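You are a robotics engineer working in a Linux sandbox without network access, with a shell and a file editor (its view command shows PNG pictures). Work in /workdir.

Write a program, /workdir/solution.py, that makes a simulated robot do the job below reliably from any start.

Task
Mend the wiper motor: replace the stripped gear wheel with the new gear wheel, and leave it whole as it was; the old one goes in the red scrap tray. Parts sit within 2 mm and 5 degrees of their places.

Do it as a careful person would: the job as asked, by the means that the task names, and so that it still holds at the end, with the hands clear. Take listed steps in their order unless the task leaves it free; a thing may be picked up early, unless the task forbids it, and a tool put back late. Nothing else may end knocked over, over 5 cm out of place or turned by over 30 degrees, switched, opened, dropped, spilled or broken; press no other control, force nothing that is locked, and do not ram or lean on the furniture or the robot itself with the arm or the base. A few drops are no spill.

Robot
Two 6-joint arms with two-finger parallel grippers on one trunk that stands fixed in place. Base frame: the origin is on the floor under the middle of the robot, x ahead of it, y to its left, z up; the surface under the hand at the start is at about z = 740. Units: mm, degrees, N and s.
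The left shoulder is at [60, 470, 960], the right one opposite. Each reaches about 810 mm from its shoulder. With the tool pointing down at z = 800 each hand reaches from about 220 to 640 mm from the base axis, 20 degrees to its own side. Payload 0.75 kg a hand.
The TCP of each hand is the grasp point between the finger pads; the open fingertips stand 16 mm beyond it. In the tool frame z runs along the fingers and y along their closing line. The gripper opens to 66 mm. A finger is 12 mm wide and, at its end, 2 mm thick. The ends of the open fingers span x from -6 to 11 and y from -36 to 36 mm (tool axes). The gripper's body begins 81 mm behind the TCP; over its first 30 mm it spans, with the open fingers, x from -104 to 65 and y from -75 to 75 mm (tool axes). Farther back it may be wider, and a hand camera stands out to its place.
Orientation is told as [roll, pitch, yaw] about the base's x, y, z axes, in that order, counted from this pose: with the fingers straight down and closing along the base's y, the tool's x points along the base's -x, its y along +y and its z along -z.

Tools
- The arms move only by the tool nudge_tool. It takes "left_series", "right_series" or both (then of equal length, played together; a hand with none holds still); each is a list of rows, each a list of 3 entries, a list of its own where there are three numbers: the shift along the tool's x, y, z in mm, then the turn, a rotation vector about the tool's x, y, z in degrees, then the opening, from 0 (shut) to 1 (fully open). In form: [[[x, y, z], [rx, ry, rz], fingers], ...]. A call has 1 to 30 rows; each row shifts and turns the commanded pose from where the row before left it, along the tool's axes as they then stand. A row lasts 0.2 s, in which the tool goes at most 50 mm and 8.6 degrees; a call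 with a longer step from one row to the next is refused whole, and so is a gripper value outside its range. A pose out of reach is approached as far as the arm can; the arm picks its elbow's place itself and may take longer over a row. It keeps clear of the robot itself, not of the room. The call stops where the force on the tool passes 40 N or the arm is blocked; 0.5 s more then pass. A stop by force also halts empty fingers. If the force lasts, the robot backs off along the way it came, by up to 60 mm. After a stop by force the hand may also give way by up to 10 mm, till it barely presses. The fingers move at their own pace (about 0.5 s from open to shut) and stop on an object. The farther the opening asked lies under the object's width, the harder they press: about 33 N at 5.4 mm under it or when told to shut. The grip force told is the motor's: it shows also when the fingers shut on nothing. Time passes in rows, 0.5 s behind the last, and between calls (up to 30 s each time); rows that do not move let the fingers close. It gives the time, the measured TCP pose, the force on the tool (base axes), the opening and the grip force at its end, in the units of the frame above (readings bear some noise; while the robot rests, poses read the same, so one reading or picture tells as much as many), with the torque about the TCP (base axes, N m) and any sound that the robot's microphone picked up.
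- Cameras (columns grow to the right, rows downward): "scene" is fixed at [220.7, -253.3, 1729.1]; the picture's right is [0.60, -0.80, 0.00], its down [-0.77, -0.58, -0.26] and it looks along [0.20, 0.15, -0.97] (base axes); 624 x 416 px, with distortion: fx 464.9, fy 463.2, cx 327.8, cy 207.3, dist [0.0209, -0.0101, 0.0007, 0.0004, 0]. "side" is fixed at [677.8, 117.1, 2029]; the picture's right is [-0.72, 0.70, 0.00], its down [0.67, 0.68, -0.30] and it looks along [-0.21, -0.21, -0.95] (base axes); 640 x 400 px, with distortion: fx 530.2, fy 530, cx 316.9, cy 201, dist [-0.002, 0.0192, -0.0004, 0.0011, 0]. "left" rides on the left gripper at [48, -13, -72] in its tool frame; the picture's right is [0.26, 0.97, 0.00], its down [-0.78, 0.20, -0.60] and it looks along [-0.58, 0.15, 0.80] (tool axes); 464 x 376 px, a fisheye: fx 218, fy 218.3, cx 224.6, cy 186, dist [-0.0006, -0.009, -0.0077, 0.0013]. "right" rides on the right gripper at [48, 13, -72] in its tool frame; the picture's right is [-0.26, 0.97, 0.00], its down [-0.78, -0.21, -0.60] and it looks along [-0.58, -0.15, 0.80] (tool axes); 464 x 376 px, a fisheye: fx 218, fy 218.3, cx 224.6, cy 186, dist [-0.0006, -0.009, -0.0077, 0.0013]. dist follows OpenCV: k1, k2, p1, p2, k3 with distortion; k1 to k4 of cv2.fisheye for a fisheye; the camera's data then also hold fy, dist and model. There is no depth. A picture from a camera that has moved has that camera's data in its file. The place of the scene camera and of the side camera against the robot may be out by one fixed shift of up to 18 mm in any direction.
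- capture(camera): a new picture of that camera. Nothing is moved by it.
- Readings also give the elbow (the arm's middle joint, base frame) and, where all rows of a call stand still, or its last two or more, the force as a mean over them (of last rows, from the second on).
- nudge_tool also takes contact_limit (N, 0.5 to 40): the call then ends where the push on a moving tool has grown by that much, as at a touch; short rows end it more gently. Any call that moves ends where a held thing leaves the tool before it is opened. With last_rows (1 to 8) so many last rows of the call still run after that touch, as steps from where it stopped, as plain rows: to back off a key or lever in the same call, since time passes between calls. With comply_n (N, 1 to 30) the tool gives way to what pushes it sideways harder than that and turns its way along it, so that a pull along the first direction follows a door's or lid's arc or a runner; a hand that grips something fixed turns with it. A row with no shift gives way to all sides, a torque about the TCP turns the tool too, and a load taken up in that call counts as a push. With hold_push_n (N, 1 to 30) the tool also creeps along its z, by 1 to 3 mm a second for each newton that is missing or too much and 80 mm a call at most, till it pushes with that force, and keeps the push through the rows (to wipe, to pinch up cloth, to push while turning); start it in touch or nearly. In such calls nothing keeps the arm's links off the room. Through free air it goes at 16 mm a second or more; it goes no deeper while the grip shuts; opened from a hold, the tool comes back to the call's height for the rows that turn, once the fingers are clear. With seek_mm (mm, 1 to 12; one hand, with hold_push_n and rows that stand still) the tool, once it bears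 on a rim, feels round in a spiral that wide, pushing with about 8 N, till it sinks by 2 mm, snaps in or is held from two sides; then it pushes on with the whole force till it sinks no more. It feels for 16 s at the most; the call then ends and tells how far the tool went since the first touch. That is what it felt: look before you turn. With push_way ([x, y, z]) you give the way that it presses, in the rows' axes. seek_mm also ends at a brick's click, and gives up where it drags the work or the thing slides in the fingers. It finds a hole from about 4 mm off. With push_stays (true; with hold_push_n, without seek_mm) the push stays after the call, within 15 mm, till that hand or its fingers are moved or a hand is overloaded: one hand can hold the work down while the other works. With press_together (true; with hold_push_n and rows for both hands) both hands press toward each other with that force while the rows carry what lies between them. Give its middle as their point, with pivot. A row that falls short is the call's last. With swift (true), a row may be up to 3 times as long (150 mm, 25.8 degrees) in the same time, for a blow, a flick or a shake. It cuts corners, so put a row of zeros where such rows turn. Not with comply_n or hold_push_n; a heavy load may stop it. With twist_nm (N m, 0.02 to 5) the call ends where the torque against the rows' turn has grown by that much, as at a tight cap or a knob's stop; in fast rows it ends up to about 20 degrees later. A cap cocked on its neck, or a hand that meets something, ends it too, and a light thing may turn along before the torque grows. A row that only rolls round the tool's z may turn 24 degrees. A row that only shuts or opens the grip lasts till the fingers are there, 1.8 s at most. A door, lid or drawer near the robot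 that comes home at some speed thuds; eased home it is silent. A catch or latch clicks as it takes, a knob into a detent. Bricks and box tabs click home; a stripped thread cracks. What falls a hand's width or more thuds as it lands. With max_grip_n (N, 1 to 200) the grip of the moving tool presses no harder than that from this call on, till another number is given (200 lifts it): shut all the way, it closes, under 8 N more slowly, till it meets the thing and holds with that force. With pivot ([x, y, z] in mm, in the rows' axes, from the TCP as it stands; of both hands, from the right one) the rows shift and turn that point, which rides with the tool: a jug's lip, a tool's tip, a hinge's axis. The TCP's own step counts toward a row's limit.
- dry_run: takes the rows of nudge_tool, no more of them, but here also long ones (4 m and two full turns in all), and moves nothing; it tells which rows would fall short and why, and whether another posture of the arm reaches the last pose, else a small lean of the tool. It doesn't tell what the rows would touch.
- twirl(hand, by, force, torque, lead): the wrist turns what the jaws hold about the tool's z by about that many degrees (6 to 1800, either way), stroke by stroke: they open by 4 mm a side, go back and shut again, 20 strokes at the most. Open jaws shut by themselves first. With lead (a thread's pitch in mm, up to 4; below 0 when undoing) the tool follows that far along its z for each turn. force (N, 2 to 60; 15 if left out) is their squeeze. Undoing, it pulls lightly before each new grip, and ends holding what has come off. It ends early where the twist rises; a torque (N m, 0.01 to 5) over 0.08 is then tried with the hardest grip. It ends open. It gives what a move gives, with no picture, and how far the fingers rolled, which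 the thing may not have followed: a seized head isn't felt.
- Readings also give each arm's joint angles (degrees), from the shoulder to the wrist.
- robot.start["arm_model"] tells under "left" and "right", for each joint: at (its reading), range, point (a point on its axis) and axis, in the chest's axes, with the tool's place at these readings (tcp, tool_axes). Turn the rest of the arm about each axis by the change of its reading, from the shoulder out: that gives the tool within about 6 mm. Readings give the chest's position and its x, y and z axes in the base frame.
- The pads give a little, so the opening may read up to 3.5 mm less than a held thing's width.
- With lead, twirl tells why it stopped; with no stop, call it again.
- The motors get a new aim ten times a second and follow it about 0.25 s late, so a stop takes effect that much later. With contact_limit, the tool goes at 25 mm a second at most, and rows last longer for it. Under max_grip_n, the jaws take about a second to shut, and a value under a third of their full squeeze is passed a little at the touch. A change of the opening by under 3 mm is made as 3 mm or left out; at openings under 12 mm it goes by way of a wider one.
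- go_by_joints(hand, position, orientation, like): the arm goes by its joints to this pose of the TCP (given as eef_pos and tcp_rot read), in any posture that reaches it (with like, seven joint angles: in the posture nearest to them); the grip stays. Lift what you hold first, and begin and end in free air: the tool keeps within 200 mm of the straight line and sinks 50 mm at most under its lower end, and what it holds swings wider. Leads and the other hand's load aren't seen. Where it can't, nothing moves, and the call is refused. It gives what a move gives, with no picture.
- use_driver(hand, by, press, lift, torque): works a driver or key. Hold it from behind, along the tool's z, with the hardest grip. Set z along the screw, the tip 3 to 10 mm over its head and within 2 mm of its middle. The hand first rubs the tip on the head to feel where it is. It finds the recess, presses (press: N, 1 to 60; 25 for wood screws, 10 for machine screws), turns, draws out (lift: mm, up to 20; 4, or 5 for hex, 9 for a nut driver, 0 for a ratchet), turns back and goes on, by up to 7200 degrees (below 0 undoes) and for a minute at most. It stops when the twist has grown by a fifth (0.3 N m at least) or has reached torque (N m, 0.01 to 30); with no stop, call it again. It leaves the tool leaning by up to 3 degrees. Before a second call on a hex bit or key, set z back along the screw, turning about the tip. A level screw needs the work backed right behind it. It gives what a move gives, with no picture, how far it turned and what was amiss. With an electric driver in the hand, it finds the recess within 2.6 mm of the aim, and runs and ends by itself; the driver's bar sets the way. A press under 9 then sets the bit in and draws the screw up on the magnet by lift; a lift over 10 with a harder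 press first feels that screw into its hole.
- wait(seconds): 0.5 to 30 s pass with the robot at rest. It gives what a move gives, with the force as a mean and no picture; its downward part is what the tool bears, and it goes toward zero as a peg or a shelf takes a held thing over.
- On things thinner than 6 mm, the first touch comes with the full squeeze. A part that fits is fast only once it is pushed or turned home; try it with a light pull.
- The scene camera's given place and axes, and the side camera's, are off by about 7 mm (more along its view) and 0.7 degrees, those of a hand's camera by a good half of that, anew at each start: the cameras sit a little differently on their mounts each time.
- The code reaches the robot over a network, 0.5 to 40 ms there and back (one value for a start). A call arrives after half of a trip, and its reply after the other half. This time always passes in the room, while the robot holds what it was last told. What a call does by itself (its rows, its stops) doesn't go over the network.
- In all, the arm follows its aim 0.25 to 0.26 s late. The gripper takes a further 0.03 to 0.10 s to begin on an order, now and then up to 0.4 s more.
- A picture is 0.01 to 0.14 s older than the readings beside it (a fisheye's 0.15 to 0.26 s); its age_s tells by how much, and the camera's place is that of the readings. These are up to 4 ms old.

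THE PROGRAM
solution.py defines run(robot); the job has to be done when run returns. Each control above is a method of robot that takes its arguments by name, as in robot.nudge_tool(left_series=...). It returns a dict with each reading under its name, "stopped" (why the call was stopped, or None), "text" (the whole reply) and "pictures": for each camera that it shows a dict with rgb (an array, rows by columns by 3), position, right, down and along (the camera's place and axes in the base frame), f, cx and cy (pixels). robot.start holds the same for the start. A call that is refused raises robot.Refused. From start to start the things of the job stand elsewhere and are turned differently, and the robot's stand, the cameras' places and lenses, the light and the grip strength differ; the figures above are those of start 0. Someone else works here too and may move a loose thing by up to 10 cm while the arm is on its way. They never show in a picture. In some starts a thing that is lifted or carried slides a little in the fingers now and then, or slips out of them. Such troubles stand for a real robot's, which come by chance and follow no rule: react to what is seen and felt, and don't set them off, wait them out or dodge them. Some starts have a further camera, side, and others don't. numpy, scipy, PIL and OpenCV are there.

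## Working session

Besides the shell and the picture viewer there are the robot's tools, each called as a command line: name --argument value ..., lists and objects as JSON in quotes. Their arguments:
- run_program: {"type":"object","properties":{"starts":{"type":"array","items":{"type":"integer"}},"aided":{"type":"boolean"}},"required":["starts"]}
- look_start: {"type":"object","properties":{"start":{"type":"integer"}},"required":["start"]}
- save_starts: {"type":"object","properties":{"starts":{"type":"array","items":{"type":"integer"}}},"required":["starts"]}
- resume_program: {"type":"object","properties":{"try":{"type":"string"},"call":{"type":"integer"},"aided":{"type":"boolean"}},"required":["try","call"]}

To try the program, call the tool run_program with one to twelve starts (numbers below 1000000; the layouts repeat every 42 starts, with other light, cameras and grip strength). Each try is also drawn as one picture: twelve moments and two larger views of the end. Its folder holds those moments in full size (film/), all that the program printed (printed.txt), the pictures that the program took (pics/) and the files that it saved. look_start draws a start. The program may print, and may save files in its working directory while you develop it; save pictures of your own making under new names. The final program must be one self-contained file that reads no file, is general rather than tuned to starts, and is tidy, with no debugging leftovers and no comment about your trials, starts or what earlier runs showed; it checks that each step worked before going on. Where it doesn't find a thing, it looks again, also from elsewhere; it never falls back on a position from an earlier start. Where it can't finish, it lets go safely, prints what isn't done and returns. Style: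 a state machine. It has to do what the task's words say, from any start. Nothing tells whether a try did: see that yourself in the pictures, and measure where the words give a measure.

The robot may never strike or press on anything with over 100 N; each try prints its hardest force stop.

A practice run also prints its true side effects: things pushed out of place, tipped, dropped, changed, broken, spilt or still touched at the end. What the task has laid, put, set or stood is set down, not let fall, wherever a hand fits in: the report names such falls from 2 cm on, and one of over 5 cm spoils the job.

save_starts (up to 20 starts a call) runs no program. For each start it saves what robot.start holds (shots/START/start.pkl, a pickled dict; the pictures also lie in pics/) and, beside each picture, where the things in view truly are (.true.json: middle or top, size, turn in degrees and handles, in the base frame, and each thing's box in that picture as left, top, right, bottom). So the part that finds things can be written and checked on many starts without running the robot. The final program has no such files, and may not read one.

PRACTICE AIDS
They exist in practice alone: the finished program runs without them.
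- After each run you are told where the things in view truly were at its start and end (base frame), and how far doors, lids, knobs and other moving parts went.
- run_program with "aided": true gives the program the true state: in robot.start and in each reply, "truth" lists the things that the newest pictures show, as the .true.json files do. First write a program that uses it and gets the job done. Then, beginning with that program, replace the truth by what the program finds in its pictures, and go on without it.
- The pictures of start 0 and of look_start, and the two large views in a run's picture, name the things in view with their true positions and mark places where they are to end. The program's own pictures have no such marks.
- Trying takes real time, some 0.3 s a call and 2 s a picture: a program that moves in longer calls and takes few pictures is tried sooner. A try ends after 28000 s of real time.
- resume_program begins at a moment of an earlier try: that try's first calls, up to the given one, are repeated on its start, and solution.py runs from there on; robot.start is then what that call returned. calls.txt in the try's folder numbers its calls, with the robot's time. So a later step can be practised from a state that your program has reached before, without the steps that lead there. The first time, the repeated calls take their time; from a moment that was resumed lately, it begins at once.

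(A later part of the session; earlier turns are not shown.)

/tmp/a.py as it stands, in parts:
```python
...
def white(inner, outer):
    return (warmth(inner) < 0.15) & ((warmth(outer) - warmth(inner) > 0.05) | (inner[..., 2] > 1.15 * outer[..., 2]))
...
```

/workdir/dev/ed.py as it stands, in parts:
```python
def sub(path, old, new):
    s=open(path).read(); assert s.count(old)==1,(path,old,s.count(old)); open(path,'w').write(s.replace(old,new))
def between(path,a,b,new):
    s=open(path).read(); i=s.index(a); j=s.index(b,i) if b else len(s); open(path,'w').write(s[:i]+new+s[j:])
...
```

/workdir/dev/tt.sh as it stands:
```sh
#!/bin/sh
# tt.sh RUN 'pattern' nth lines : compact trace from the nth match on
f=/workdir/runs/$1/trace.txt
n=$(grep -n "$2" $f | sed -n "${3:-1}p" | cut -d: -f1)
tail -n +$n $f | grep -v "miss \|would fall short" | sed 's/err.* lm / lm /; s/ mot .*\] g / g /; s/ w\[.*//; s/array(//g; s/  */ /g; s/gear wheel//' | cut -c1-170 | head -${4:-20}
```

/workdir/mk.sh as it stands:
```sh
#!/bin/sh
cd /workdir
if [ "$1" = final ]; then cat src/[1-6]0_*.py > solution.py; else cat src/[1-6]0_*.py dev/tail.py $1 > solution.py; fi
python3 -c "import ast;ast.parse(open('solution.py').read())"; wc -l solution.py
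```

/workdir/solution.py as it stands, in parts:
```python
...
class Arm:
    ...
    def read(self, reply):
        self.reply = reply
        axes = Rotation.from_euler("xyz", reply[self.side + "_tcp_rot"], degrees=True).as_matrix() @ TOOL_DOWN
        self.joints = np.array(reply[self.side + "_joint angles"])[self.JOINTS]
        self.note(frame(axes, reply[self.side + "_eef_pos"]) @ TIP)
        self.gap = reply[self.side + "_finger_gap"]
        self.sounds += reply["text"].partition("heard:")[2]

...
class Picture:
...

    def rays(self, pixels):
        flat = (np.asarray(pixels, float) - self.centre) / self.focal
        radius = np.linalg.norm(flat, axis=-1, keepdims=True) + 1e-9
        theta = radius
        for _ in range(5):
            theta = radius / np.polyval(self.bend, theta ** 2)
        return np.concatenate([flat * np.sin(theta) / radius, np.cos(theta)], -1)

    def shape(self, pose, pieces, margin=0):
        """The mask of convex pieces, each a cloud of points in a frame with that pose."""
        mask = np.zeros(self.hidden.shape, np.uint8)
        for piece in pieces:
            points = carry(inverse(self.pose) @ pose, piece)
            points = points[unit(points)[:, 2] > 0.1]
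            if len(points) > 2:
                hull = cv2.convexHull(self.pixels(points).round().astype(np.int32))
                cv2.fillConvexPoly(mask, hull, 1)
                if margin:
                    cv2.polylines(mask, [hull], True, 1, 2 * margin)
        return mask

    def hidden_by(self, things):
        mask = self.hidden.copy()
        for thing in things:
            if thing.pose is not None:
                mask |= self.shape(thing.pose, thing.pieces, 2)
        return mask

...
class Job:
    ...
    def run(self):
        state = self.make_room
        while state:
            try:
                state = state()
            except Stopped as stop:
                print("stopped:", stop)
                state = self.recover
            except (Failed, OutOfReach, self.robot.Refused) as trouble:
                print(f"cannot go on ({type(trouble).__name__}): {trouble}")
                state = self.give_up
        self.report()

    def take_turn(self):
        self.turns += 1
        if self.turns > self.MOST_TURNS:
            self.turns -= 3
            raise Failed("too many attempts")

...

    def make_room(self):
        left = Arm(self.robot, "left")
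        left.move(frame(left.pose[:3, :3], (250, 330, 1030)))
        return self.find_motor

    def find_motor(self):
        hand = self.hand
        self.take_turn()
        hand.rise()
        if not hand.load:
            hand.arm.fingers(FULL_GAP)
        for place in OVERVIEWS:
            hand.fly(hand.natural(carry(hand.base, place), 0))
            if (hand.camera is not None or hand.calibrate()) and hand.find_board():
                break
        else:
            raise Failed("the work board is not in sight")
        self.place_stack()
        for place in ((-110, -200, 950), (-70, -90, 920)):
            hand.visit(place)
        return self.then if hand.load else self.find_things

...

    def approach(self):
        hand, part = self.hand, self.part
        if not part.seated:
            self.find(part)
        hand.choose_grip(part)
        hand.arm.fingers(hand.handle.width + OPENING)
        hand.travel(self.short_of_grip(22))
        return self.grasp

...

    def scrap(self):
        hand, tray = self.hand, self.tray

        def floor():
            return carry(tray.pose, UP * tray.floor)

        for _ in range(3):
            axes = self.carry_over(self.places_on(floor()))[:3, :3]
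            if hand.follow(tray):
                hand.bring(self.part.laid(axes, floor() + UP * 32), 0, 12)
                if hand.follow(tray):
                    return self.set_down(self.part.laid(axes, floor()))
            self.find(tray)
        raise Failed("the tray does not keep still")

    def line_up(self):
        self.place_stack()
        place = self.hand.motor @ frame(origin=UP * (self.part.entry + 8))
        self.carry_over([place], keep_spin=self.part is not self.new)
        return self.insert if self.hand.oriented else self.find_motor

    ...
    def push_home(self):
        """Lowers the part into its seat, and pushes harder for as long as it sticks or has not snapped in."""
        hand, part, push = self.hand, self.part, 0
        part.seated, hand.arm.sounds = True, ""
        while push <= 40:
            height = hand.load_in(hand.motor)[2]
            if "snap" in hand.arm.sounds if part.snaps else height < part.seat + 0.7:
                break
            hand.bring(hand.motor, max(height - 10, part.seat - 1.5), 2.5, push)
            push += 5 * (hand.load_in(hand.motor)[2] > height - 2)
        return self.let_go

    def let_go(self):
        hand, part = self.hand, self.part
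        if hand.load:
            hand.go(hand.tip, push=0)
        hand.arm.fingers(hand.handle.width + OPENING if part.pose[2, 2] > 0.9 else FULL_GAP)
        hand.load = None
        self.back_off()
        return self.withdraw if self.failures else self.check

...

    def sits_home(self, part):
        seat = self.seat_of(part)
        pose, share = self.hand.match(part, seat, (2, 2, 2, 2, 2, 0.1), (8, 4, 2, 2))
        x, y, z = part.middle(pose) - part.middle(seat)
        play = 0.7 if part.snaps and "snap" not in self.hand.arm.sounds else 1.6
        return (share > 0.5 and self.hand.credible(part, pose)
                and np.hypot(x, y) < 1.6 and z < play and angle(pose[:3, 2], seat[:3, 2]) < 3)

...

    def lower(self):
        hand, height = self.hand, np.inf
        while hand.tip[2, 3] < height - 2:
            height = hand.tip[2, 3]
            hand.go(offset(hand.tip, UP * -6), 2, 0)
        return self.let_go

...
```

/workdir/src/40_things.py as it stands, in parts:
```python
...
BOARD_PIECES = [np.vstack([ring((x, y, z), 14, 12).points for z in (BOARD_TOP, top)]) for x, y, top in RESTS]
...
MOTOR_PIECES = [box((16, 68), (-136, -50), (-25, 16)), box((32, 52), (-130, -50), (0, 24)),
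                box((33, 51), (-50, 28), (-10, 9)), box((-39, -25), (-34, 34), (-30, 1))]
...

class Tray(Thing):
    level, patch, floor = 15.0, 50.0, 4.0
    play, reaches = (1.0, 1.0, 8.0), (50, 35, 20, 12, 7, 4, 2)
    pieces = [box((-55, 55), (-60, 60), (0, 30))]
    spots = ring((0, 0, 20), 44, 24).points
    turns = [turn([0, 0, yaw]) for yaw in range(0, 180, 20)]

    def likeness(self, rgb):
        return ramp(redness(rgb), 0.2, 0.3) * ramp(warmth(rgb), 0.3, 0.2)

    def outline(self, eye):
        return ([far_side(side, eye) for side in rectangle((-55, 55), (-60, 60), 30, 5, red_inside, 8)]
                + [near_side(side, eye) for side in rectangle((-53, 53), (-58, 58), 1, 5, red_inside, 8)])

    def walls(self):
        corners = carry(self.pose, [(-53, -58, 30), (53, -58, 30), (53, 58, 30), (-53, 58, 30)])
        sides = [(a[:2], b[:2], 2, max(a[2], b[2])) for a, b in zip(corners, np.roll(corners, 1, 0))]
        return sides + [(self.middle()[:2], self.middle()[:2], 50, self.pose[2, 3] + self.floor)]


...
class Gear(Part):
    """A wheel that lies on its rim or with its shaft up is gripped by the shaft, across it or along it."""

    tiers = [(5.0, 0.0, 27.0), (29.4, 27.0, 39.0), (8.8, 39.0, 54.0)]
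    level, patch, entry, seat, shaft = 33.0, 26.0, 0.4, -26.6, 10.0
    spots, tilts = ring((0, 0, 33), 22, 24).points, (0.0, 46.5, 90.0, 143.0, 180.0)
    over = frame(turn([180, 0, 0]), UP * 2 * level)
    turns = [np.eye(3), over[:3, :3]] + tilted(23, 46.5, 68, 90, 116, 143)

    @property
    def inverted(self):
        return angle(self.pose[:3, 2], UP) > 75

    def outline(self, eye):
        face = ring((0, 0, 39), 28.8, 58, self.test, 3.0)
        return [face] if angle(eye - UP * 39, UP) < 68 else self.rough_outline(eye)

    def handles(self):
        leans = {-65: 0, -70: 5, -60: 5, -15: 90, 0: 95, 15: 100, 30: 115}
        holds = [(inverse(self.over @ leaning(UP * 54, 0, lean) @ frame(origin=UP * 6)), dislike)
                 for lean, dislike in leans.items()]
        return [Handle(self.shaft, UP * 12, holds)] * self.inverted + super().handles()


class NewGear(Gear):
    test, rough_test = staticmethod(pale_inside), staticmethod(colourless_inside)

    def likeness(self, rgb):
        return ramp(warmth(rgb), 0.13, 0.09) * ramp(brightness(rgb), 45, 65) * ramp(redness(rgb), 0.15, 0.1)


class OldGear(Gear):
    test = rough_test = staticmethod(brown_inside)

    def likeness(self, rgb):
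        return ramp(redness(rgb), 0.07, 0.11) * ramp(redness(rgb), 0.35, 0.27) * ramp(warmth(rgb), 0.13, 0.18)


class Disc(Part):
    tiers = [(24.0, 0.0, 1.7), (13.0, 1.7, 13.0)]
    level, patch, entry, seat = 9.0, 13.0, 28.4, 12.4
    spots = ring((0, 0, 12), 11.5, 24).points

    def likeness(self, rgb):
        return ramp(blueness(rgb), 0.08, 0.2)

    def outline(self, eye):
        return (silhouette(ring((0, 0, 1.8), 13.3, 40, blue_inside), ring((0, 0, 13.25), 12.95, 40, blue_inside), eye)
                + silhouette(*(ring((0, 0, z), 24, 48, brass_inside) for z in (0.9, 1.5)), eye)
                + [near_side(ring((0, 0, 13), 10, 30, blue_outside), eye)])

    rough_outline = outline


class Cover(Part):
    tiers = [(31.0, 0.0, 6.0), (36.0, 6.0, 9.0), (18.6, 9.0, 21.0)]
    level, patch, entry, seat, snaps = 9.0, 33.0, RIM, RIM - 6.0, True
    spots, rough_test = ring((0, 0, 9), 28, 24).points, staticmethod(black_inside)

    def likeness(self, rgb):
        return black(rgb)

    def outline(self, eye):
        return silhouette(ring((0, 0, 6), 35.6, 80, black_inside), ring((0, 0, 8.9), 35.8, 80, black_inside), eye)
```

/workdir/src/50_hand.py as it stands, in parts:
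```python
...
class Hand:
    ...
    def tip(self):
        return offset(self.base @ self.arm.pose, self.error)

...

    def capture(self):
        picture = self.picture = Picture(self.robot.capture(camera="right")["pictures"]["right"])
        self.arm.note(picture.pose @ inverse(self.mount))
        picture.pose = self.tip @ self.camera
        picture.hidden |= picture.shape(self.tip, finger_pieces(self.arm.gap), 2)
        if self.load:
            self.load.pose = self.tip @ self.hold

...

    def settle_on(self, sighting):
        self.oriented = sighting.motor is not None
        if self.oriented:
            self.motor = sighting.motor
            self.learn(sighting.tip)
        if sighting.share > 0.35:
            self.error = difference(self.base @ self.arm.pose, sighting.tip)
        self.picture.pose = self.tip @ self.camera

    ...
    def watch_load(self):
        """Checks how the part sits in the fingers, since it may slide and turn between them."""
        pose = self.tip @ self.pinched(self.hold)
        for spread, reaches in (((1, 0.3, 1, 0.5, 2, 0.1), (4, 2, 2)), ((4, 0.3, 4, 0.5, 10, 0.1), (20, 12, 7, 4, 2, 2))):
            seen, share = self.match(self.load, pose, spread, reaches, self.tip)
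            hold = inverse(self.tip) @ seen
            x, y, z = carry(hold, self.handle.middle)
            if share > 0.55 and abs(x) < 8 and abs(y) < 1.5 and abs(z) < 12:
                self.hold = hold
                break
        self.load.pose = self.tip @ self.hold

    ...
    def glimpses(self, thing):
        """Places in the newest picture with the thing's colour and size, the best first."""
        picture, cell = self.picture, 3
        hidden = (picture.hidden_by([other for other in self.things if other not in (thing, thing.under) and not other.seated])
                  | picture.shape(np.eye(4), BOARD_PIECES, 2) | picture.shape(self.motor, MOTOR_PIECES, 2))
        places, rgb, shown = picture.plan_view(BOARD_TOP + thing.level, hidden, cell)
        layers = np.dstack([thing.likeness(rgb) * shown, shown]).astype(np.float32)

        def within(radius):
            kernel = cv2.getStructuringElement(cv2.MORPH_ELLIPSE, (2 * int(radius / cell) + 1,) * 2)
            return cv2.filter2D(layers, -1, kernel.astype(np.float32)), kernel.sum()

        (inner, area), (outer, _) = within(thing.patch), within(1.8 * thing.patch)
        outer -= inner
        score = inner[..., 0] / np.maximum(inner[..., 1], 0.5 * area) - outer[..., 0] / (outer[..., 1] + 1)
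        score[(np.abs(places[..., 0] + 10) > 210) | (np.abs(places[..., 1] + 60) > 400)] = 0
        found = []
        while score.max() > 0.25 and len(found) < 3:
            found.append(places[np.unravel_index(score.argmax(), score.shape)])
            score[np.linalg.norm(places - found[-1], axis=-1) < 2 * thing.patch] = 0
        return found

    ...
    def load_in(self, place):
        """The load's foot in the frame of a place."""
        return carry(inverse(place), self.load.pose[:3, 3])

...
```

```bash
cd /workdir && ls runs | tail -15; ls runs/035_start209; cat runs/035_start209/printed.txt | head -40; dev/tt.sh 035_start209 "== insert contact" 1 50; cat dev/tail.py
```

```text
034_start111
034_start112
034_start113
035_start200
035_start201
035_start202
035_start203
035_start204
035_start205
035_start206
035_start207
035_start208
035_start209
035_start210
035_start211
calls.txt
film
film.png
log.pkl
moves.pkl
pics
printed.txt
solution.py
trace.txt
stopped: stopped in row 11 (right hand): the force on the tool passed its limit at 40 N (the readings are from after the stop); the commanded pose is now the measured one
done: the motor is mended and the old wheel is scrapped
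appr:cov park:cov appr:con park:con appr:str scra:str appr:new inse:new appr:con inse:con reco:con appr:con inse:con appr:cov inse:cov with:cov looks 139
== insert contact disc t 231.4
74 c218 insert tip [ -0.7 1.4 821.9] lm 0.88/91 g 25.8 con foot [-0.8 1.4 33.9] ax [0.4 0.4] hold [ 0.1 0. -0.4] [-15.9 0. ] [('con', 0.86)] c[376, 10, 822]/1
75 c220 insert tip [ 2.4 0.8 820.9] lm 0.88/91 g 25.8 con foot [ 2.2 0.8 33. ] ax [-0.4 -0.5] hold [ 0.2 0. -0.4] [-15.4 0.1] [('con', 0.87)] c[380, 9, 821]/2
76 c222 insert tip [ -0.6 -0.6 818.3] lm 0.85/92 g 25.8 con foot [-0.8 -0.7 30.4] ax [0.1 0.5] hold [ 0.2 0. -0.4] [-15.7 0.1] [('con', 0.87)] c[376, 8, 819]/1
77 c224 insert tip [ -1. -0.7 817.2] lm 0.86/89 g 25.8 con foot [-1.2 -0.8 29.3] ax [-0. -0.] hold [ 0.2 0. -0.5] [-15.5 0. ] [('con', 0.85)] c[376, 8, 818]/1
78 c226 insert tip [ 0.3 -2.4 816.9] lm 0.87/89 g 25.8 con foot [ 0.1 -2.6 29. ] ax [0.1 0.3] hold [ 0.2 0. -0.5] [-15.5 -0. ] [('con', 0.86)] c[378, 7, 817]/1
79 c228 insert tip [ -0.8 0.6 818.2] lm 0.88/93 g 25.8 con foot [-1.1 0.6 30.2] ax [0. 0.1] hold [ 0.2 0. -0.5] [-15.4 0.1] [('con', 0.86)] c[376, 9, 819]/1
80 c230 insert tip [ 1.2 -0.4 818.7] lm 0.87/92 g 25.8 con foot [ 1. -0.6 30.8] ax [0. 0.3] hold [ 0.2 0. -0.5] [-15.7 0.1] [('con', 0.86)] c[378, 8, 819]/1
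81 c232 insert tip [ 1.2 1.8 814.8] lm 0.87/87 g 25.8 con foot [ 0.9 1.4 26.8] ax [0.1 0.3] hold [ 0.3 0.1 -0.5] [-16.3 0.1] [('con', 0.84)] c[378, 10, 815]/1
== push_home contact disc t 245.9
82 c234 push_home tip [ 2.1 3.7 812.1] lm 0.82/76 g 25.5 con foot [ 1.6 3.4 24.2] ax [-0.6 -0.7] hold [ 0.3 0.1 -0.5] [-16.3 0.1] [] c[379, 12, 813]/14
83 c236 push_home tip [ 2.8 4.5 812.1] lm 0.84/79 g 25.5 con foot [ 2.1 4. 24.1] ax [-0.6 -1.1] hold [ 0.3 0.1 -0.5] [-16.3 0.1] [] c[379, 13, 813]/16
84 c238 push_home tip [ 3. 4.7 811.7] lm 0.83/78 g 25.5 con foot [ 2.1 4.1 23.8] ax [-0.5 -1. ] hold [ 0.3 0.1 -0.5] [-16.3 0.1] [] c[379, 12, 813]/17
85 c240 push_home tip [ 3.5 5.4 811.5] lm 0.84/80 g 25.2 con foot [ 2.5 4.7 23.5] ax [-0.7 -1.2] hold [ 0.3 0.1 -0.5] [-16.3 0.1] [] c[380, 13, 813]/19
86 c242 push_home tip [ 3.3 5.2 811.3] lm 0.83/77 g 25.2 con foot [ 2.3 4.4 23.4] ax [-0.6 -1. ] hold [ 0.3 0.1 -0.5] [-16.3 0.1] [] c[380, 13, 813]/19
87 c244 push_home tip [ 3.6 5.5 811.1] lm 0.85/78 g 25.2 con foot [ 2.4 4.7 23.2] ax [-0.7 -1.2] hold [ 0.3 0.1 -0.5] [-16.3 0.1] [] c[380, 13, 813]/20
88 c246 push_home tip [ 3.5 5.2 810.8] lm 0.87/82 g 25.2 con foot [ 2.3 4.2 22.9] ax [-0.7 -1.2] hold [ 0.3 0.1 -0.5] [-16.3 0.1] [] c[380, 13, 812]/21
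 REPLY 247 stops so far: 1, the hardest at 40 N | stopped in row 11 (right hand): the force on the tool passed its limit at 40 N (the readings are from after the stop); t
== recover contact disc t 271.6
 REPLY 248 stops so far: 1, the hardest at 40 N
== let_go contact disc t 272.7
 REPLY 249 stops so far: 1, the hardest at 40 N
 REPLY 250 stops so far: 1, the hardest at 40 N
 REPLY 251 stops so far: 1, the hardest at 40 N
== check contact disc t 278.3
89 c252 check tip [ 1.1 -2.1 840. ] lm 0.89/100 g 44.2 [] c[379, 11, 812]/19
 HOME contact disc False 0.1 [0.3 2.1 2.1] 1.2 
 REPLY 254 stops so far: 1, the hardest at 40 N
90 c255 check tip [ 4.5 5.3 868.2] lm 0.91/114 g 44.2 [('con', 0.1), ('con', 0.1)] c[379, 11, 812]/19
 contact disc False [0.51, 0.51, 0.5, 0.5] ([ 3.2, 4.8, 814.4]), [ 0.3, -1.5]))
 REPLY 257 stops so far: 1, the hardest at 40 N
91 c258 check tip [-39. 31.1 864.4] lm 0.93/108 g 44.2 [('con', 0.25), ('con', 0.32), ('con', 0.13)] c[379, 11, 812]/19
 contact disc True [0.83, 0.83, 0.82, 0.82] ([ 2. , 3. , 814.9]), [10.8, 15.3]))
== plan contact disc t 285.9
== approach contact disc t 285.9
 REPLY 260 stops so far: 1, the hardest at 40 N
92 c261 approach tip [ 0.9 2.2 859.2] lm 0.90/112 g 44.2 [] c[379, 11, 812]/19
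 contact disc True [0.86] ([ 1.9, 3. , 815.7]), [10.8, 15.9]))
 REPLY 263 stops so far: 1, the hardest at 40 N
93 c264 approach tip [ 43.9 -26.2 856. ] lm 0.81/86 g 44.2 [('con', 0.29), ('con', 0.35), ('con', 0.14)] c[379, 11, 812]/19
 contact disc True [0.77, 0.77, 0.75, 0.75] ([ 2.1, 3. , 815.2]), [10.8, 15.4]))
 REPLY 268 stops so far: 1, the hardest at 40 N
 REPLY 269 stops so far: 1, the hardest at 40 N
94 c270 approach tip [ 1.8 -0.5 834. ] lm 0.88/108 g 44.2 [] c[379, 11, 812]/19
== grasp contact disc t 298.0
 contact disc True [0.74] ([ 2.3, 3.4, 814.3]), [10.9, 15.7]))
 contact disc True [0.74] ([ 2.4, 3.4, 814.3]), [10.9, 15.7]))
 REPLY 271 stops so far: 1, the hardest at 40 N
95 c272 grasp tip [ 0.2 1.8 817.9] lm 0.88/105 g 44.2 [] c[379, 11, 812]/19
 contact disc True [0.79] ([ 2.2, 3.3, 814.5]), [10.8, 15.9]))


# ---- dev logging
import pickle, traceback, zlib
np.set_printoptions(suppress=True, linewidth=250, precision=1)
LOG, TR = [], []
def _say(*a): TR.append(' '.join(str(x) for x in a))
_NAMES = {'stripped gear wheel': 'stripped gear wheel', 'new gear wheel': 'new gear wheel', 'contact disc': 'contact disc', 'cover': 'gear case cover', 'scrap tray': 'red scrap tray'}
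class _Spy:
    def __init__(s, r): s.r = r; s.start = r.start; s.Refused = r.Refused; s.last = None; s.n = 0; s.t = 0
    def __getattr__(s, k):
        def f(**kw):
            s.n += 1
            rep = getattr(s.r, k)(**kw)
            if k == 'capture': s.last = rep
            s.t = rep.get('time', s.t)
            x = [l for l in rep.get('text', '').split('\n') if not l.startswith(('left_', 'right_', 'chest', 'time', 'right joints allow', 'left joints allow')) and k != 'capture' and 'every row' not in l]
            if x: _say('   REPLY', s.n, ' | '.join(x)[:170])
            return rep
        return f
def _wrap(cls, name, after):
    old = getattr(cls, name)
    def f(s, *a, **k):
        r = old(s, *a, **k); after(s, r, *a, **k); return r
    setattr(cls, name, f)
_STATE = ['']; _LM = [None]; _MS = []
_fit = fit
def fit(bodies, prior, reaches):
    r = _fit(bodies, prior, reaches)
    if len(prior) == 12: _LM[0] = '%.2f/%d' % (r.found.sum() / max(50, r.sought.sum()), r.found[1])
    return r
def _match(s, r, thing, *a, **k): _MS.append((thing.name[:3], round(float(r[1]), 2)))
def _look(s, r):
    rep = s.robot.last; p = dict(rep['pictures']['right']); p['rgb'] = cv2.imencode('.png', np.asarray(p['rgb'], np.uint8))[1]
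    LOG.append(dict(tag=_STATE[0], pic=p, tip=s.tip, cam=s.camera, read=s.arm.pose, q=s.arm.joints, gap=s.arm.gap, truth=rep.get('truth'), motor=s.motor, load=s.load and s.load.name, hold=s.hold, handle=s.handle and tuple(s.handle), poses={t.name: t.pose for t in s.things}, call=s.robot.n, base=s.base, bias=s.arm.bias, seated=[t.name for t in s.things if t.seated]))
    x = ''
    if s.load:
        x = f"{s.load.name[:3]} foot {s.load_in(s.motor)} ax {np.degrees((inverse(s.motor) @ s.load.pose)[:2, 2])} hold {carry(s.hold, s.handle.middle)} {np.degrees(s.hold[:2, 2])}"
    tr = ' '.join(f"{t['name'][:1]}{[int(v) for v in t['centre']]}/{t['tilt']}" for t in rep.get('truth') or [] if t['name'] in ('wiper motor', _NAMES.get(_JOB[0].part and _JOB[0].part.name)))
    _say(len(LOG) - 1, f'c{s.robot.n}', _STATE[0], 'tip', s.tip[:3, 3], 'err', s.error, 'bias', s.arm.bias, 'lm', _LM[0], 'mot', difference(CASE, s.motor), 'F', np.array(s.arm.reply['right_contact_force']), 'g', s.arm.gap, x, _MS[-3:], tr); _MS.clear()
def _seen(s, r, thing, *a, **k): _say('     ', thing.name, r, sorted(m[1] for m in _MS)[::-1][:4], None if thing.pose is None else (thing.middle(), np.degrees(thing.pose[:2, 2]))); _MS.clear()
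def _move(s, r, goal, pace=25, push=None): _say('        miss', difference(goal, s.pose), 'p', pace, 'push', None if push is None else -push[2], 'drift', s.drift.round(2).tolist(), 'heave %.1f' % s.heave)
_wrap(Hand, 'match', _match); _wrap(Hand, 'look', _look); _wrap(Hand, 'find_board', _look)
def _home(s, r, part):
    seat = s.seat_of(part); pose, share = s.hand.match(part, seat, (2, 2, 2, 2, 2, 0.1), (8, 4, 2, 2)); _say('   HOME', part.name, r, round(share, 2), part.middle(pose) - part.middle(seat), round(angle(pose[:3, 2], seat[:3, 2]), 1), s.hand.arm.sounds[-30:].replace('\n', ' '))
_wrap(Job, 'sits_home', _home)
_wrap(Hand, 'follow', _seen); _wrap(Hand, 'recognise', _seen); _wrap(Arm, 'move', _move)
_JOB = [None]; _SEQ = []; MOVES = []
_mv = Arm.move
def _logged(s, goal, pace=25.0, push=None):
    d = dict(side=s.side, q0=s.joints - s.bias, goal=s.solve(goal, s.joints)[0] - s.bias, drift=s.drift.copy(), heave=s.heave, pace=pace, push=push, tag=_STATE[0], c0=s.solve(s.command, s.joints)[0], reach=length((goal[:3, 3] - s.shoulder)[:2]), way=difference(s.pose, goal))
    _mv(s, goal, pace, push)
    d.update(q1=s.joints - s.bias, miss=difference(goal, s.pose), c1=s.solve(s.command, s.joints)[0], F=s.reply[s.side + '_contact_force']); MOVES.append(d)
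Arm.move = _logged
def _state(name):
    old = getattr(Job, name)
    def f(s):
        _STATE[0] = name; _say('==', name, s.part and s.part.name, 't', s.robot.t)
        if name not in ('plan', 'grasp', 'draw_out', 'pick_up', 'push_home', 'let_go', 'check', 'line_up', 'make_room', 'find_motor', 'find_things'): _SEQ.append(f"{name[:4]}:{s.part.name[:3] if s.part else ''}")
        return old(s)
    setattr(Job, name, f)
for _n in 'make_room find_motor find_things plan approach grasp draw_out pick_up park scrap line_up insert push_home let_go check recover withdraw give_up lower'.split():
    if hasattr(Job, _n): _state(_n)
def run(robot):
    try:
        _JOB[0] = Job(_Spy(robot)); _JOB[0].run()
    except Exception:
        print(traceback.format_exc()[-900:])
    finally:
        print(' '.join(_SEQ), 'looks', len(LOG))
        pickle.dump(LOG, open('log.pkl', 'wb')); pickle.dump(MOVES, open('moves.pkl', 'wb')); open('trace.txt', 'w').write('\n'.join(TR) + '\n')
```

```bash
cd /workdir && cat > dev/t_push.py <<'EOF'
import re,sys,glob,numpy as np,collections
rows=collections.defaultdict(list)
for pre in sys.argv[1:]:
  for f in sorted(glob.glob(f'runs/{pre}*/trace.txt')):
    cur=None;seq=[];nins=0
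    for l in list(open(f))+['== end']:
        if l.startswith('=='):
            if l.startswith('== insert'): nins=0
            if seq: rows[cur].append((f.split('/')[1],nins,seq))
            seq=[]
        m=re.search(r' (insert|push_home) tip.* (\w+) foot \[([^\]]*)\]',l)
        if m:
            v=np.array(m.group(3).split(),float)
            if m.group(1)=='insert': nins+=1; last=v
            else:
                if not seq: seq.append(last)
                cur=m.group(2); seq.append(v)
for k,r in rows.items():
    print(k,len(r),'insert looks',np.percentile([x[1] for x in r],[50,90,100]))
    off=[max(np.hypot(*v[:2]) for v in x[2]) for x in r]
    print('  max off',np.percentile(off,[50,75,90,97,100]).round(1),' first off',np.percentile([np.hypot(*x[2][0][:2]) for x in r],[50,75,90,97,100]).round(1), 'first z',np.percentile([x[2][0][2] for x in r],[0,10,50,90,100]).round(1))
    for o,x in sorted(zip(off,r),key=lambda t:-t[0])[:5]:
        print('    ',x[0],x[1],' '.join('%.1f@%.1f'%(np.hypot(*v[:2]),v[2]) for v in x[2]))
    for x in sorted(r,key=lambda t:-t[1])[:4]: print('    many',x[0],x[1])
EOF
python3 dev/t_push.py 028_ 029_ 030_ 031_ 032_ 033_ 034_ 035_
```

```text
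new 31 insert looks [ 7. 13. 24.]
  max off [1.2 2.2 2.8 3.6 3.6]  first off [1.  1.3 2.1 2.3 2.7] first z [-5.4 -3.6 -2.7 -2.  -1.3]
     035_start201 8 1.1@-1.3 3.6@-9.8 3.5@-13.5 1.0@-23.4 0.9@-27.3
     029_start32 7 2.1@-2.0 3.3@-9.4 3.6@-14.1 3.4@-15.3 3.3@-16.3 3.1@-17.0 0.2@-28.6
     032_start102 17 0.4@-2.6 2.8@-2.8 2.2@-14.5 1.1@-24.7 1.3@-26.5
     032_start83 8 2.7@-2.5 2.8@-10.9 2.3@-16.5 2.3@-19.7 1.1@-22.7 0.4@-27.5
     032_start57 7 1.6@-2.0 2.6@-10.3 1.7@-18.2 0.1@-27.0
    many 034_start111 24
    many 032_start102 17
    many 034_start108 13
    many 034_start110 13
con 32 insert looks [ 6.5 13.9 20. ]
  max off [0.9 1.1 1.8 2.5 5.3]  first off [0.6 0.9 1.3 1.7 1.7] first z [21.7 23.7 25.8 26.7 26.8]
     035_start209 8 1.7@26.8 3.8@24.2 4.5@24.1 4.6@23.8 5.3@23.5 5.0@23.4 5.3@23.2 4.8@22.9
     035_start203 5 1.1@25.8 2.3@24.8 1.1@19.7 0.4@11.6
     035_start201 13 0.7@26.7 2.0@23.0 2.0@20.8 1.9@20.5 1.8@19.7 0.6@11.0
     032_start73 3 1.3@25.9 1.8@25.8 0.6@15.7 1.1@13.5 0.4@12.9
     034_start108 3 1.3@26.0 1.7@19.9 1.4@14.4 1.3@13.4 0.3@11.7
    many 034_start111 20
    many 032_start68 17
    many 035_start207 16
    many 035_start204 14
cov 30 insert looks [ 6. 14. 29.]
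  max off [1.  1.1 1.4 1.6 1.6]  first off [0.4 0.8 1.4 1.6 1.6] first z [13.5 13.9 14.7 16.2 16.7]
     035_start206 3 1.6@16.6 0.6@14.6 1.0@13.4 1.0@13.4 1.0@12.1
     035_start209 6 1.6@16.1 1.5@15.8 1.0@15.0 1.0@14.2 0.8@14.4 1.2@11.4
     035_start204 14 1.5@16.7 1.0@13.6 1.0@13.8 0.9@12.2
     035_start211 4 0.8@14.2 1.1@14.3 1.4@13.9 1.4@13.5 1.2@13.5 0.7@11.8
     032_start73 11 1.3@16.2 0.9@13.9 0.6@13.9 0.9@13.2 1.1@12.1
    many 030_start38 29
    many 032_start68 19
    many 030_start39 14
    many 035_start204 14
```

```bash
cd /workdir && cp -r src dev/src_035 && cat dev/ed.py && awk 'length>120{print FILENAME": "FNR": "length}' src/*; python3 -m pyflakes --version; python3 -m pycodestyle --version; cat > dev/unused.py <<'EOF'
import ast,re,collections
s=open('solution.py').read(); t=ast.parse(s)
names=set()
for n in ast.walk(t):
    if isinstance(n,(ast.FunctionDef,ast.ClassDef)): names.add(n.name)
    if isinstance(n,ast.Name) and isinstance(n.ctx,ast.Store): names.add(n.id)
    if isinstance(n,ast.Attribute) and isinstance(n.ctx,ast.Store): names.add(n.attr)
    if isinstance(n,ast.alias): names.add(n.asname or n.name)
    if isinstance(n,ast.arg): names.add(n.arg)
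loads=collections.Counter()
for n in ast.walk(t):
    if isinstance(n,ast.Name) and isinstance(n.ctx,ast.Load): loads[n.id]+=1
    if isinstance(n,ast.Attribute) and isinstance(n.ctx,ast.Load): loads[n.attr]+=1
print('never read:',sorted(n for n in names if not loads[n]))
for f in ast.walk(t):
    if isinstance(f,ast.FunctionDef):
        st={n.id for n in ast.walk(f) if isinstance(n,ast.Name) and isinstance(n.ctx,ast.Store)}|{a.arg for a in f.args.args}
        ld={n.id for n in ast.walk(f) if isinstance(n,ast.Name) and isinstance(n.ctx,ast.Load)}
        u=st-ld-{'_','self'}
        if u: print(f.name,u)
print('long:',[i+1 for i,l in enumerate(s.split('\n')) if len(l)>120])
print('no doc:',[f.name for f in ast.walk(t) if isinstance(f,(ast.FunctionDef,ast.ClassDef)) and not ast.get_docstring(f) and f.end_lineno-f.lineno>5])
EOF
./mk.sh final; python3 dev/unused.py
```

```text
def sub(path, old, new):
    s=open(path).read(); assert s.count(old)==1,(path,old,s.count(old)); open(path,'w').write(s.replace(old,new))
def between(path,a,b,new):
    s=open(path).read(); i=s.index(a); j=s.index(b,i) if b else len(s); open(path,'w').write(s[:i]+new+s[j:])
G,A,P,T,H,J=['/workdir/src/'+n for n in '10_geometry.py 20_arm.py 30_picture.py 40_things.py 50_hand.py 60_job.py'.split()]
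src/50_hand.py: 197: 122
src/50_hand.py: 219: 127
1568 solution.py
never read: ['_', 'rays']
brass_inside {'outer'}
brown_inside {'outer'}
motor_outline {'eye'}
long: [1006, 1028]
no doc: ['Tray', 'Disc', 'Cover', '__init__', 'read', '__init__', 'rays', 'rough_outline', '__init__', 'capture', 'settle_on', '__init__', 'run', 'find_motor', 'approach', 'scrap', 'let_go', 'sits_home']
python3.13: No module named pyflakes
python3.13: No module named pycodestyle
```

```bash
cd /workdir && cat > /tmp/e.py <<'EOF'
exec(open('dev/ed.py').read())
between(P,"    def rays(self, pixels):","    def shape(self","")
sub(H,'''        for spread, reaches in (((1, 0.3, 1, 0.5, 2, 0.1), (4, 2, 2)), ((4, 0.3, 4, 0.5, 10, 0.1), (20, 12, 7, 4, 2, 2))):
''','''        for spread, reaches in (((1, 0.3, 1, 0.5, 2, 0.1), (4, 2, 2)),
                                ((4, 0.3, 4, 0.5, 10, 0.1), (20, 12, 7, 4, 2, 2))):
''')
sub(H,'''        hidden = (picture.hidden_by([other for other in self.things if other not in (thing, thing.under) and not other.seated])
                  | picture.shape(np.eye(4), BOARD_PIECES, 2) | picture.shape(self.motor, MOTOR_PIECES, 2))
''','''        others = [other for other in self.things if other not in (thing, thing.under) and not other.seated]
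        hidden = (picture.hidden_by(others) | picture.shape(np.eye(4), BOARD_PIECES, 2)
                  | picture.shape(self.motor, MOTOR_PIECES, 2))
''')
sub(J,'''        """Lowers the part into its seat, and pushes harder for as long as it sticks or has not snapped in."""
        hand, part, push = self.hand, self.part, 0
        part.seated, hand.arm.sounds = True, ""
        while push <= 40:
            height = hand.load_in(hand.motor)[2]
            if "snap" in hand.arm.sounds if part.snaps else height < part.seat + 0.7:
                break
''','''        """Lowers the part into its seat, and pushes harder for as long as it sticks or has not snapped in.

        A part that gives way to the side rides on an edge: it is drawn out and lined up anew.
        """
        hand, part, push = self.hand, self.part, 0
        part.seated, hand.arm.sounds = True, ""
        while push <= 40:
            x, y, height = hand.load_in(hand.motor)
            if "snap" in hand.arm.sounds if part.snaps else height < part.seat + 0.7:
                break
            if push and np.hypot(x, y) > 4:
                self.take_turn()
                return self.draw_out
''')
sub(J,'''            except (Failed, OutOfReach, self.robot.Refused) as trouble:
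''','''            except Exception as trouble:        # whatever the trouble, the part in hand is put down safely
''')
sub(J,'''    def find_motor(self):
''','''    def find_motor(self):
        """Looks for the board from one place after another, and then at the motor from nearer by."""
''')
sub(J,'''    def make_room(self):
''','''    def make_room(self):
        """The left hand has no part in the job, and gets out of the way."""
''')
sub(J,'''    def approach(self):
''','''    def approach(self):
        """Makes sure where the part lies, and takes the open hand over it."""
''')
sub(J,'''    def scrap(self):
''','''    def scrap(self):
        """Lays the old wheel in the tray, which is kept in sight on the way down."""
''')
sub(J,'''    def let_go(self):
''','''    def let_go(self):
        """Eases off any push, opens the fingers and draws them back."""
''')
sub(J,'''    def sits_home(self, part):
''','''    def sits_home(self, part):
        """Whether the newest picture shows the part square in its seat."""
''')
sub(J,'''    def line_up(self):
''','''    def line_up(self):
        """Carries the part over the gear case; one that came out of it goes back turned as it was."""
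''')
sub(J,'''    def lower(self):
''','''    def lower(self):
        """Goes straight down till the load bears on something."""
''')
sub(H,'''    def capture(self):
''','''    def capture(self):
        """Takes a picture, and places it where the hand is thought to be."""
''')
sub(H,'''    def settle_on(self, sighting):
''','''    def settle_on(self, sighting):
        """Trusts a sighting as far as its landmarks were found."""
''')
sub(T,'''class Tray(Thing):
''','''class Tray(Thing):
    """The red scrap tray."""

''')
sub(T,'''class Disc(Part):
''','''class Disc(Part):
    """The brass contact disc with its blue hub, which lies on the wheel."""

''')
sub(T,'''class Cover(Part):
''','''class Cover(Part):
    """The black cover, which snaps into the gear case."""

''')
sub(T,'''class NewGear(Gear):
''','''class NewGear(Gear):
    """The new wheel, which is white."""

''')
sub(T,'''class OldGear(Gear):
''','''class OldGear(Gear):
    """The stripped wheel, which is brown."""

''')
sub(T,'''    """A wheel that lies on its rim or with its shaft up is gripped by the shaft, across it or along it."""
''','''    """A gear wheel.  If it lies on its rim or with its shaft up, it is gripped by the shaft, across it or along it."""
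''')
EOF
python3 /tmp/e.py && ./mk.sh final && python3 dev/unused.py && grep -n "truth\|open(\|pickle\|debug\|TODO\|start [0-9]" solution.py; tail -5 src/40_things.py | cat -A | cut -c1-60; head -3 src/50_hand.py
```

```text
1588 solution.py
never read: ['_']
brass_inside {'outer'}
brown_inside {'outer'}
motor_outline {'eye'}
long: []
no doc: ['__init__', 'read', '__init__', 'rough_outline', '__init__', '__init__', 'run']
$
    def outline(self, eye):$
        return silhouette(ring((0, 0, 6), 35.6, 80, black_in
$
$
# -------------------------------------------------------------------------------------------------- hand

SAFE_HEIGHT = 826.0          # nothing on the board stands as high
```

run_program --starts '[42001,42002,42003,42004,42005,42006,42007,42008,42009,42010,42011,42012]' --aided false

```text
start 42001: the program ran to its end; ended at 335 s after 312 calls; force stops 0; side effects: none; picture: runs/036_start42001/film.png
truly, at the start (base frame, mm): new gear wheel middle [336.0, -230.0, 779.0], turned 155.0 degrees; gear case cover middle [377.0, 9.0, 805.0], turned -90.0 degrees; scrap top [457.0, -215.0, 756.0], turned -90.0 degrees; red scrap tray middle [457.0, -215.0, 767.0], turned -90.0 degrees; wiper motor middle [392.0, -37.0, 778.0], turned -90.0 degrees; yellow work board middle [402.0, -10.0, 761.0], turned -90.0 degrees
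truly, at the end (base frame, mm): new gear wheel middle [378.0, 10.0, 783.0], turned 175.0 degrees; gear case cover middle [378.0, 9.0, 805.0], turned -88.0 degrees; stripped gear wheel middle [455.0, -215.0, 783.0], turned -109.0 degrees; scrap top [457.0, -215.0, 756.0], turned -90.0 degrees; wiper motor middle [392.0, -37.0, 778.0], turned -91.0 degrees; red scrap tray middle [457.0, -215.0, 767.0], turned -90.0 degrees; yellow work board middle [402.0, -10.0, 761.0], turned -90.0 degrees
done: the motor is mended and the old wheel is scrapped

start 42002: the program ran to its end; ended at 322 s after 294 calls; force stops 0; side effects: none; picture: runs/036_start42002/film.png
truly, at the start (base frame, mm): new gear wheel middle [330.0, -309.0, 779.0], turned -136.0 degrees; gear case cover middle [427.0, -41.0, 805.0], turned -90.0 degrees; scrap top [507.0, -265.0, 756.0], turned -90.0 degrees; wiper motor middle [442.0, -87.0, 778.0], turned -90.0 degrees; yellow work board middle [452.0, -60.0, 761.0], turned -90.0 degrees; red scrap tray middle [507.0, -265.0, 767.0], turned -90.0 degrees
truly, at the end (base frame, mm): new gear wheel middle [428.0, -40.0, 783.0], turned -116.0 degrees; gear case cover middle [427.0, -41.0, 805.0], turned -86.0 degrees; stripped gear wheel middle [506.0, -265.0, 783.0], turned -118.0 degrees; scrap top [507.0, -265.0, 756.0], turned -90.0 degrees; wiper motor middle [441.0, -87.0, 778.0], turned -91.0 degrees; yellow work board middle [452.0, -60.0, 761.0], turned -90.0 degrees; red scrap tray middle [507.0, -265.0, 767.0], turned -90.0 degrees
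truly, parts that move: brown spares carton left bottom flap turns from 90 (shut) to 0 (open) degrees: 0 at the start, 0 to 0 on the way, 0 at the end; brown spares carton back bottom flap turns from 90 (shut) to 0 (open) degrees: 0 at the start, 0 to 0 on the way, 0 at the end
done: the motor is mended and the old wheel is scrapped

start 42003: the program ran to its end; ended at 338 s after 314 calls; force stops 0; side effects: none; picture: runs/036_start42003/film.png
truly, at the start (base frame, mm): new gear wheel middle [312.0, -53.0, 779.0], turned 109.0 degrees; gear case cover middle [427.0, 9.0, 805.0], turned -90.0 degrees; scrap top [507.0, -215.0, 756.0], turned -90.0 degrees; wiper motor middle [442.0, -37.0, 778.0], turned -90.0 degrees; yellow work board middle [452.0, -10.0, 761.0], turned -90.0 degrees; red scrap tray middle [507.0, -215.0, 767.0], turned -90.0 degrees
truly, at the end (base frame, mm): new gear wheel middle [427.0, 9.0, 783.0], turned 99.0 degrees; gear case cover middle [427.0, 9.0, 805.0], turned -78.0 degrees; stripped gear wheel middle [505.0, -216.0, 783.0], turned -109.0 degrees; scrap top [507.0, -215.0, 756.0], turned -90.0 degrees; wiper motor middle [442.0, -37.0, 778.0], turned -90.0 degrees; red scrap tray middle [507.0, -215.0, 767.0], turned -90.0 degrees; yellow work board middle [452.0, -10.0, 761.0], turned -90.0 degrees
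done: the motor is mended and the old wheel is scrapped

start 42004: the program ran to its end; ended at 362 s after 346 calls; force stops 0; side effects: none; picture: runs/036_start42004/film.png
truly, at the start (base frame, mm): new gear wheel middle [326.0, -181.0, 779.0], turned -90.0 degrees; gear case cover middle [427.0, -41.0, 805.0], turned -90.0 degrees; scrap top [507.0, -265.0, 756.0], turned -90.0 degrees; wiper motor middle [442.0, -87.0, 778.0], turned -90.0 degrees; yellow work board middle [452.0, -60.0, 761.0], turned -90.0 degrees; red scrap tray middle [507.0, -265.0, 767.0], turned -90.0 degrees
truly, at the end (base frame, mm): new gear wheel middle [428.0, -40.0, 783.0], turned -88.0 degrees; gear case cover middle [428.0, -40.0, 805.0], turned -90.0 degrees; stripped gear wheel middle [509.0, -264.0, 783.0], turned -150.0 degrees; scrap top [507.0, -265.0, 756.0], turned -90.0 degrees; wiper motor middle [442.0, -86.0, 778.0], turned -91.0 degrees; yellow work board middle [452.0, -60.0, 761.0], turned -90.0 degrees; red scrap tray middle [507.0, -265.0, 767.0], turned -90.0 degrees
done: the motor is mended and the old wheel is scrapped

start 42005: the program ran to its end; ended at 430 s after 409 calls; force stops 0; side effects: none; picture: runs/036_start42005/film.png
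truly, at the start (base frame, mm): new gear wheel middle [330.0, -132.0, 779.0], turned 21.0 degrees; gear case cover middle [427.0, -41.0, 805.0], turned -90.0 degrees; scrap top [507.0, -265.0, 756.0], turned -90.0 degrees; red scrap tray middle [507.0, -265.0, 767.0], turned -90.0 degrees; wiper motor middle [442.0, -87.0, 778.0], turned -90.0 degrees; yellow work board middle [452.0, -60.0, 761.0], turned -90.0 degrees
truly, at the end (base frame, mm): new gear wheel middle [428.0, -40.0, 783.0], turned 157.0 degrees; gear case cover middle [428.0, -40.0, 805.0], turned -90.0 degrees; stripped gear wheel middle [508.0, -264.0, 783.0], turned -119.0 degrees; scrap top [507.0, -265.0, 756.0], turned -90.0 degrees; wiper motor middle [442.0, -86.0, 778.0], turned -91.0 degrees; yellow work board middle [452.0, -60.0, 761.0], turned -90.0 degrees; red scrap tray middle [507.0, -265.0, 767.0], turned -90.0 degrees
done: the motor is mended and the old wheel is scrapped

start 42006: the program ran to its end; ended at 356 s after 341 calls; force stops 0; side effects: none; picture: runs/036_start42006/film.png
truly, at the start (base frame, mm): new gear wheel middle [323.0, -218.0, 779.0], turned -143.0 degrees; gear case cover middle [427.0, -41.0, 805.0], turned -90.0 degrees; scrap top [507.0, -265.0, 756.0], turned -90.0 degrees; wiper motor middle [442.0, -87.0, 778.0], turned -90.0 degrees; yellow work board middle [452.0, -60.0, 761.0], turned -90.0 degrees; red scrap tray middle [507.0, -265.0, 767.0], turned -90.0 degrees
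truly, at the end (base frame, mm): new gear wheel middle [427.0, -41.0, 783.0], turned -131.0 degrees; gear case cover middle [427.0, -41.0, 805.0], turned -84.0 degrees; stripped gear wheel middle [506.0, -265.0, 783.0], turned -120.0 degrees; scrap top [507.0, -265.0, 756.0], turned -90.0 degrees; wiper motor middle [441.0, -88.0, 778.0], turned -91.0 degrees; yellow work board middle [452.0, -60.0, 761.0], turned -90.0 degrees; red scrap tray middle [507.0, -265.0, 767.0], turned -90.0 degrees
done: the motor is mended and the old wheel is scrapped

start 42007: the program ran to its end; ended at 337 s after 310 calls; force stops 0; side effects: none; picture: runs/036_start42007/film.png
truly, at the start (base frame, mm): new gear wheel middle [323.0, -96.0, 779.0], turned 176.0 degrees; gear case cover middle [427.0, -41.0, 805.0], turned -90.0 degrees; scrap top [507.0, -265.0, 756.0], turned -90.0 degrees; wiper motor middle [442.0, -87.0, 778.0], turned -90.0 degrees; yellow work board middle [452.0, -60.0, 761.0], turned -90.0 degrees; red scrap tray middle [507.0, -265.0, 767.0], turned -90.0 degrees
truly, at the end (base frame, mm): new gear wheel middle [428.0, -40.0, 783.0], turned -179.0 degrees; gear case cover middle [428.0, -40.0, 805.0], turned -91.0 degrees; stripped gear wheel middle [508.0, -264.0, 783.0], turned -120.0 degrees; scrap top [507.0, -265.0, 756.0], turned -90.0 degrees; wiper motor middle [442.0, -87.0, 778.0], turned -91.0 degrees; yellow work board middle [452.0, -60.0, 761.0], turned -90.0 degrees; red scrap tray middle [507.0, -265.0, 767.0], turned -90.0 degrees
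done: the motor is mended and the old wheel is scrapped

start 42008: the program ran to its end; ended at 306 s after 283 calls; force stops 0; side effects: none; picture: runs/036_start42008/film.png
truly, at the start (base frame, mm): new gear wheel middle [319.0, -273.0, 779.0], turned -21.0 degrees; gear case cover middle [377.0, 9.0, 805.0], turned -90.0 degrees; scrap top [457.0, -215.0, 756.0], turned -90.0 degrees; wiper motor middle [392.0, -37.0, 778.0], turned -90.0 degrees; yellow work board middle [402.0, -10.0, 761.0], turned -90.0 degrees; red scrap tray middle [457.0, -215.0, 767.0], turned -90.0 degrees
truly, at the end (base frame, mm): new gear wheel middle [378.0, 10.0, 783.0], turned -4.0 degrees; gear case cover middle [378.0, 10.0, 805.0], turned -90.0 degrees; stripped gear wheel middle [457.0, -214.0, 783.0], turned -123.0 degrees; scrap top [457.0, -215.0, 756.0], turned -90.0 degrees; wiper motor middle [392.0, -37.0, 778.0], turned -91.0 degrees; red scrap tray middle [457.0, -215.0, 767.0], turned -90.0 degrees; yellow work board middle [402.0, -10.0, 761.0], turned -90.0 degrees
done: the motor is mended and the old wheel is scrapped

start 42009: the program ran to its end; ended at 399 s after 379 calls; force stops 0; side effects: none; picture: runs/036_start42009/film.png
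truly, at the start (base frame, mm): new gear wheel middle [300.0, -306.0, 761.0], turned 58.0 degrees; gear case cover middle [377.0, 9.0, 805.0], turned -90.0 degrees; scrap top [457.0, -215.0, 756.0], turned -90.0 degrees; wiper motor middle [392.0, -37.0, 778.0], turned -90.0 degrees; yellow work board middle [402.0, -10.0, 761.0], turned -90.0 degrees; red scrap tray middle [457.0, -215.0, 767.0], turned -90.0 degrees; wiper motor leaflet middle [746.0, 47.0, 873.0], turned -91.0 degrees
truly, at the end (base frame, mm): new gear wheel middle [377.0, 10.0, 783.0], turned 101.0 degrees; gear case cover middle [377.0, 9.0, 805.0], turned -98.0 degrees; stripped gear wheel middle [456.0, -214.0, 783.0], turned -122.0 degrees; scrap top [457.0, -215.0, 756.0], turned -90.0 degrees; wiper motor middle [391.0, -37.0, 778.0], turned -91.0 degrees; red scrap tray middle [457.0, -215.0, 767.0], turned -90.0 degrees; yellow work board middle [402.0, -10.0, 761.0], turned -90.0 degrees
done: the motor is mended and the old wheel is scrapped

start 42010: the program ran to its end; ended at 370 s after 355 calls; force stops 0; side effects: none; picture: runs/036_start42010/film.png
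truly, at the start (base frame, mm): new gear wheel middle [263.0, -297.0, 779.0], turned -158.0 degrees; gear case cover middle [327.0, -41.0, 805.0], turned -90.0 degrees; scrap top [407.0, -265.0, 756.0], turned -90.0 degrees; wiper motor middle [342.0, -87.0, 778.0], turned -90.0 degrees; yellow work board middle [352.0, -60.0, 761.0], turned -90.0 degrees; wiper motor leaflet middle [672.0, -105.0, 873.0], turned -85.0 degrees; red scrap tray middle [407.0, -265.0, 767.0], turned -90.0 degrees
truly, at the end (base frame, mm): new gear wheel middle [327.0, -41.0, 783.0], turned -163.0 degrees; gear case cover middle [327.0, -41.0, 805.0], turned -90.0 degrees; stripped gear wheel middle [406.0, -265.0, 783.0], turned -120.0 degrees; scrap top [407.0, -265.0, 756.0], turned -90.0 degrees; wiper motor middle [341.0, -87.0, 778.0], turned -90.0 degrees; red scrap tray middle [407.0, -265.0, 767.0], turned -90.0 degrees; yellow work board middle [352.0, -60.0, 761.0], turned -90.0 degrees; wiper motor leaflet middle [672.0, -105.0, 873.0], turned -85.0 degrees
stopped: stopped in row 7 (right hand): the held thing left the tool; the commanded pose is now the measured one
done: the motor is mended and the old wheel is scrapped

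start 42011: the program ran to its end; ended at 343 s after 317 calls; force stops 0; side effects: none; picture: runs/036_start42011/film.png
truly, at the start (base frame, mm): new gear wheel middle [295.0, -243.0, 779.0], turned -4.0 degrees; gear case cover middle [377.0, 9.0, 805.0], turned -90.0 degrees; scrap top [457.0, -215.0, 756.0], turned -90.0 degrees; wiper motor middle [392.0, -37.0, 778.0], turned -90.0 degrees; yellow work board middle [402.0, -10.0, 761.0], turned -90.0 degrees; red scrap tray middle [457.0, -215.0, 767.0], turned -90.0 degrees; wiper motor leaflet middle [698.0, 18.0, 873.0], turned -85.0 degrees
truly, at the end (base frame, mm): new gear wheel middle [377.0, 10.0, 783.0], turned 16.0 degrees; gear case cover middle [378.0, 10.0, 805.0], turned -89.0 degrees; stripped gear wheel middle [456.0, -216.0, 783.0], turned -120.0 degrees; scrap top [457.0, -215.0, 756.0], turned -90.0 degrees; wiper motor middle [392.0, -36.0, 778.0], turned -91.0 degrees; red scrap tray middle [457.0, -215.0, 767.0], turned -90.0 degrees; yellow work board middle [402.0, -10.0, 761.0], turned -90.0 degrees; wiper motor leaflet middle [698.0, 18.0, 873.0], turned -85.0 degrees
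done: the motor is mended and the old wheel is scrapped

start 42012: the program ran to its end; ended at 326 s after 301 calls; force stops 0; side effects: none; picture: runs/036_start42012/film.png
truly, at the start (base frame, mm): new gear wheel middle [294.0, -198.0, 779.0], turned -134.0 degrees; gear case cover middle [377.0, 9.0, 805.0], turned -90.0 degrees; scrap top [457.0, -215.0, 756.0], turned -90.0 degrees; wiper motor middle [392.0, -37.0, 778.0], turned -90.0 degrees; yellow work board middle [402.0, -10.0, 761.0], turned -90.0 degrees; red scrap tray middle [457.0, -215.0, 767.0], turned -90.0 degrees; wiper motor leaflet middle [732.0, -30.0, 873.0], turned -83.0 degrees
truly, at the end (base frame, mm): new gear wheel middle [378.0, 10.0, 783.0], turned -123.0 degrees; gear case cover middle [378.0, 10.0, 805.0], turned -90.0 degrees; stripped gear wheel middle [456.0, -214.0, 783.0], turned -121.0 degrees; scrap top [457.0, -215.0, 756.0], turned -90.0 degrees; wiper motor middle [392.0, -36.0, 778.0], turned -91.0 degrees; red scrap tray middle [457.0, -215.0, 767.0], turned -90.0 degrees; yellow work board middle [402.0, -10.0, 761.0], turned -90.0 degrees; wiper motor leaflet middle [732.0, -30.0, 873.0], turned -83.0 degrees
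done: the motor is mended and the old wheel is scrapped
```

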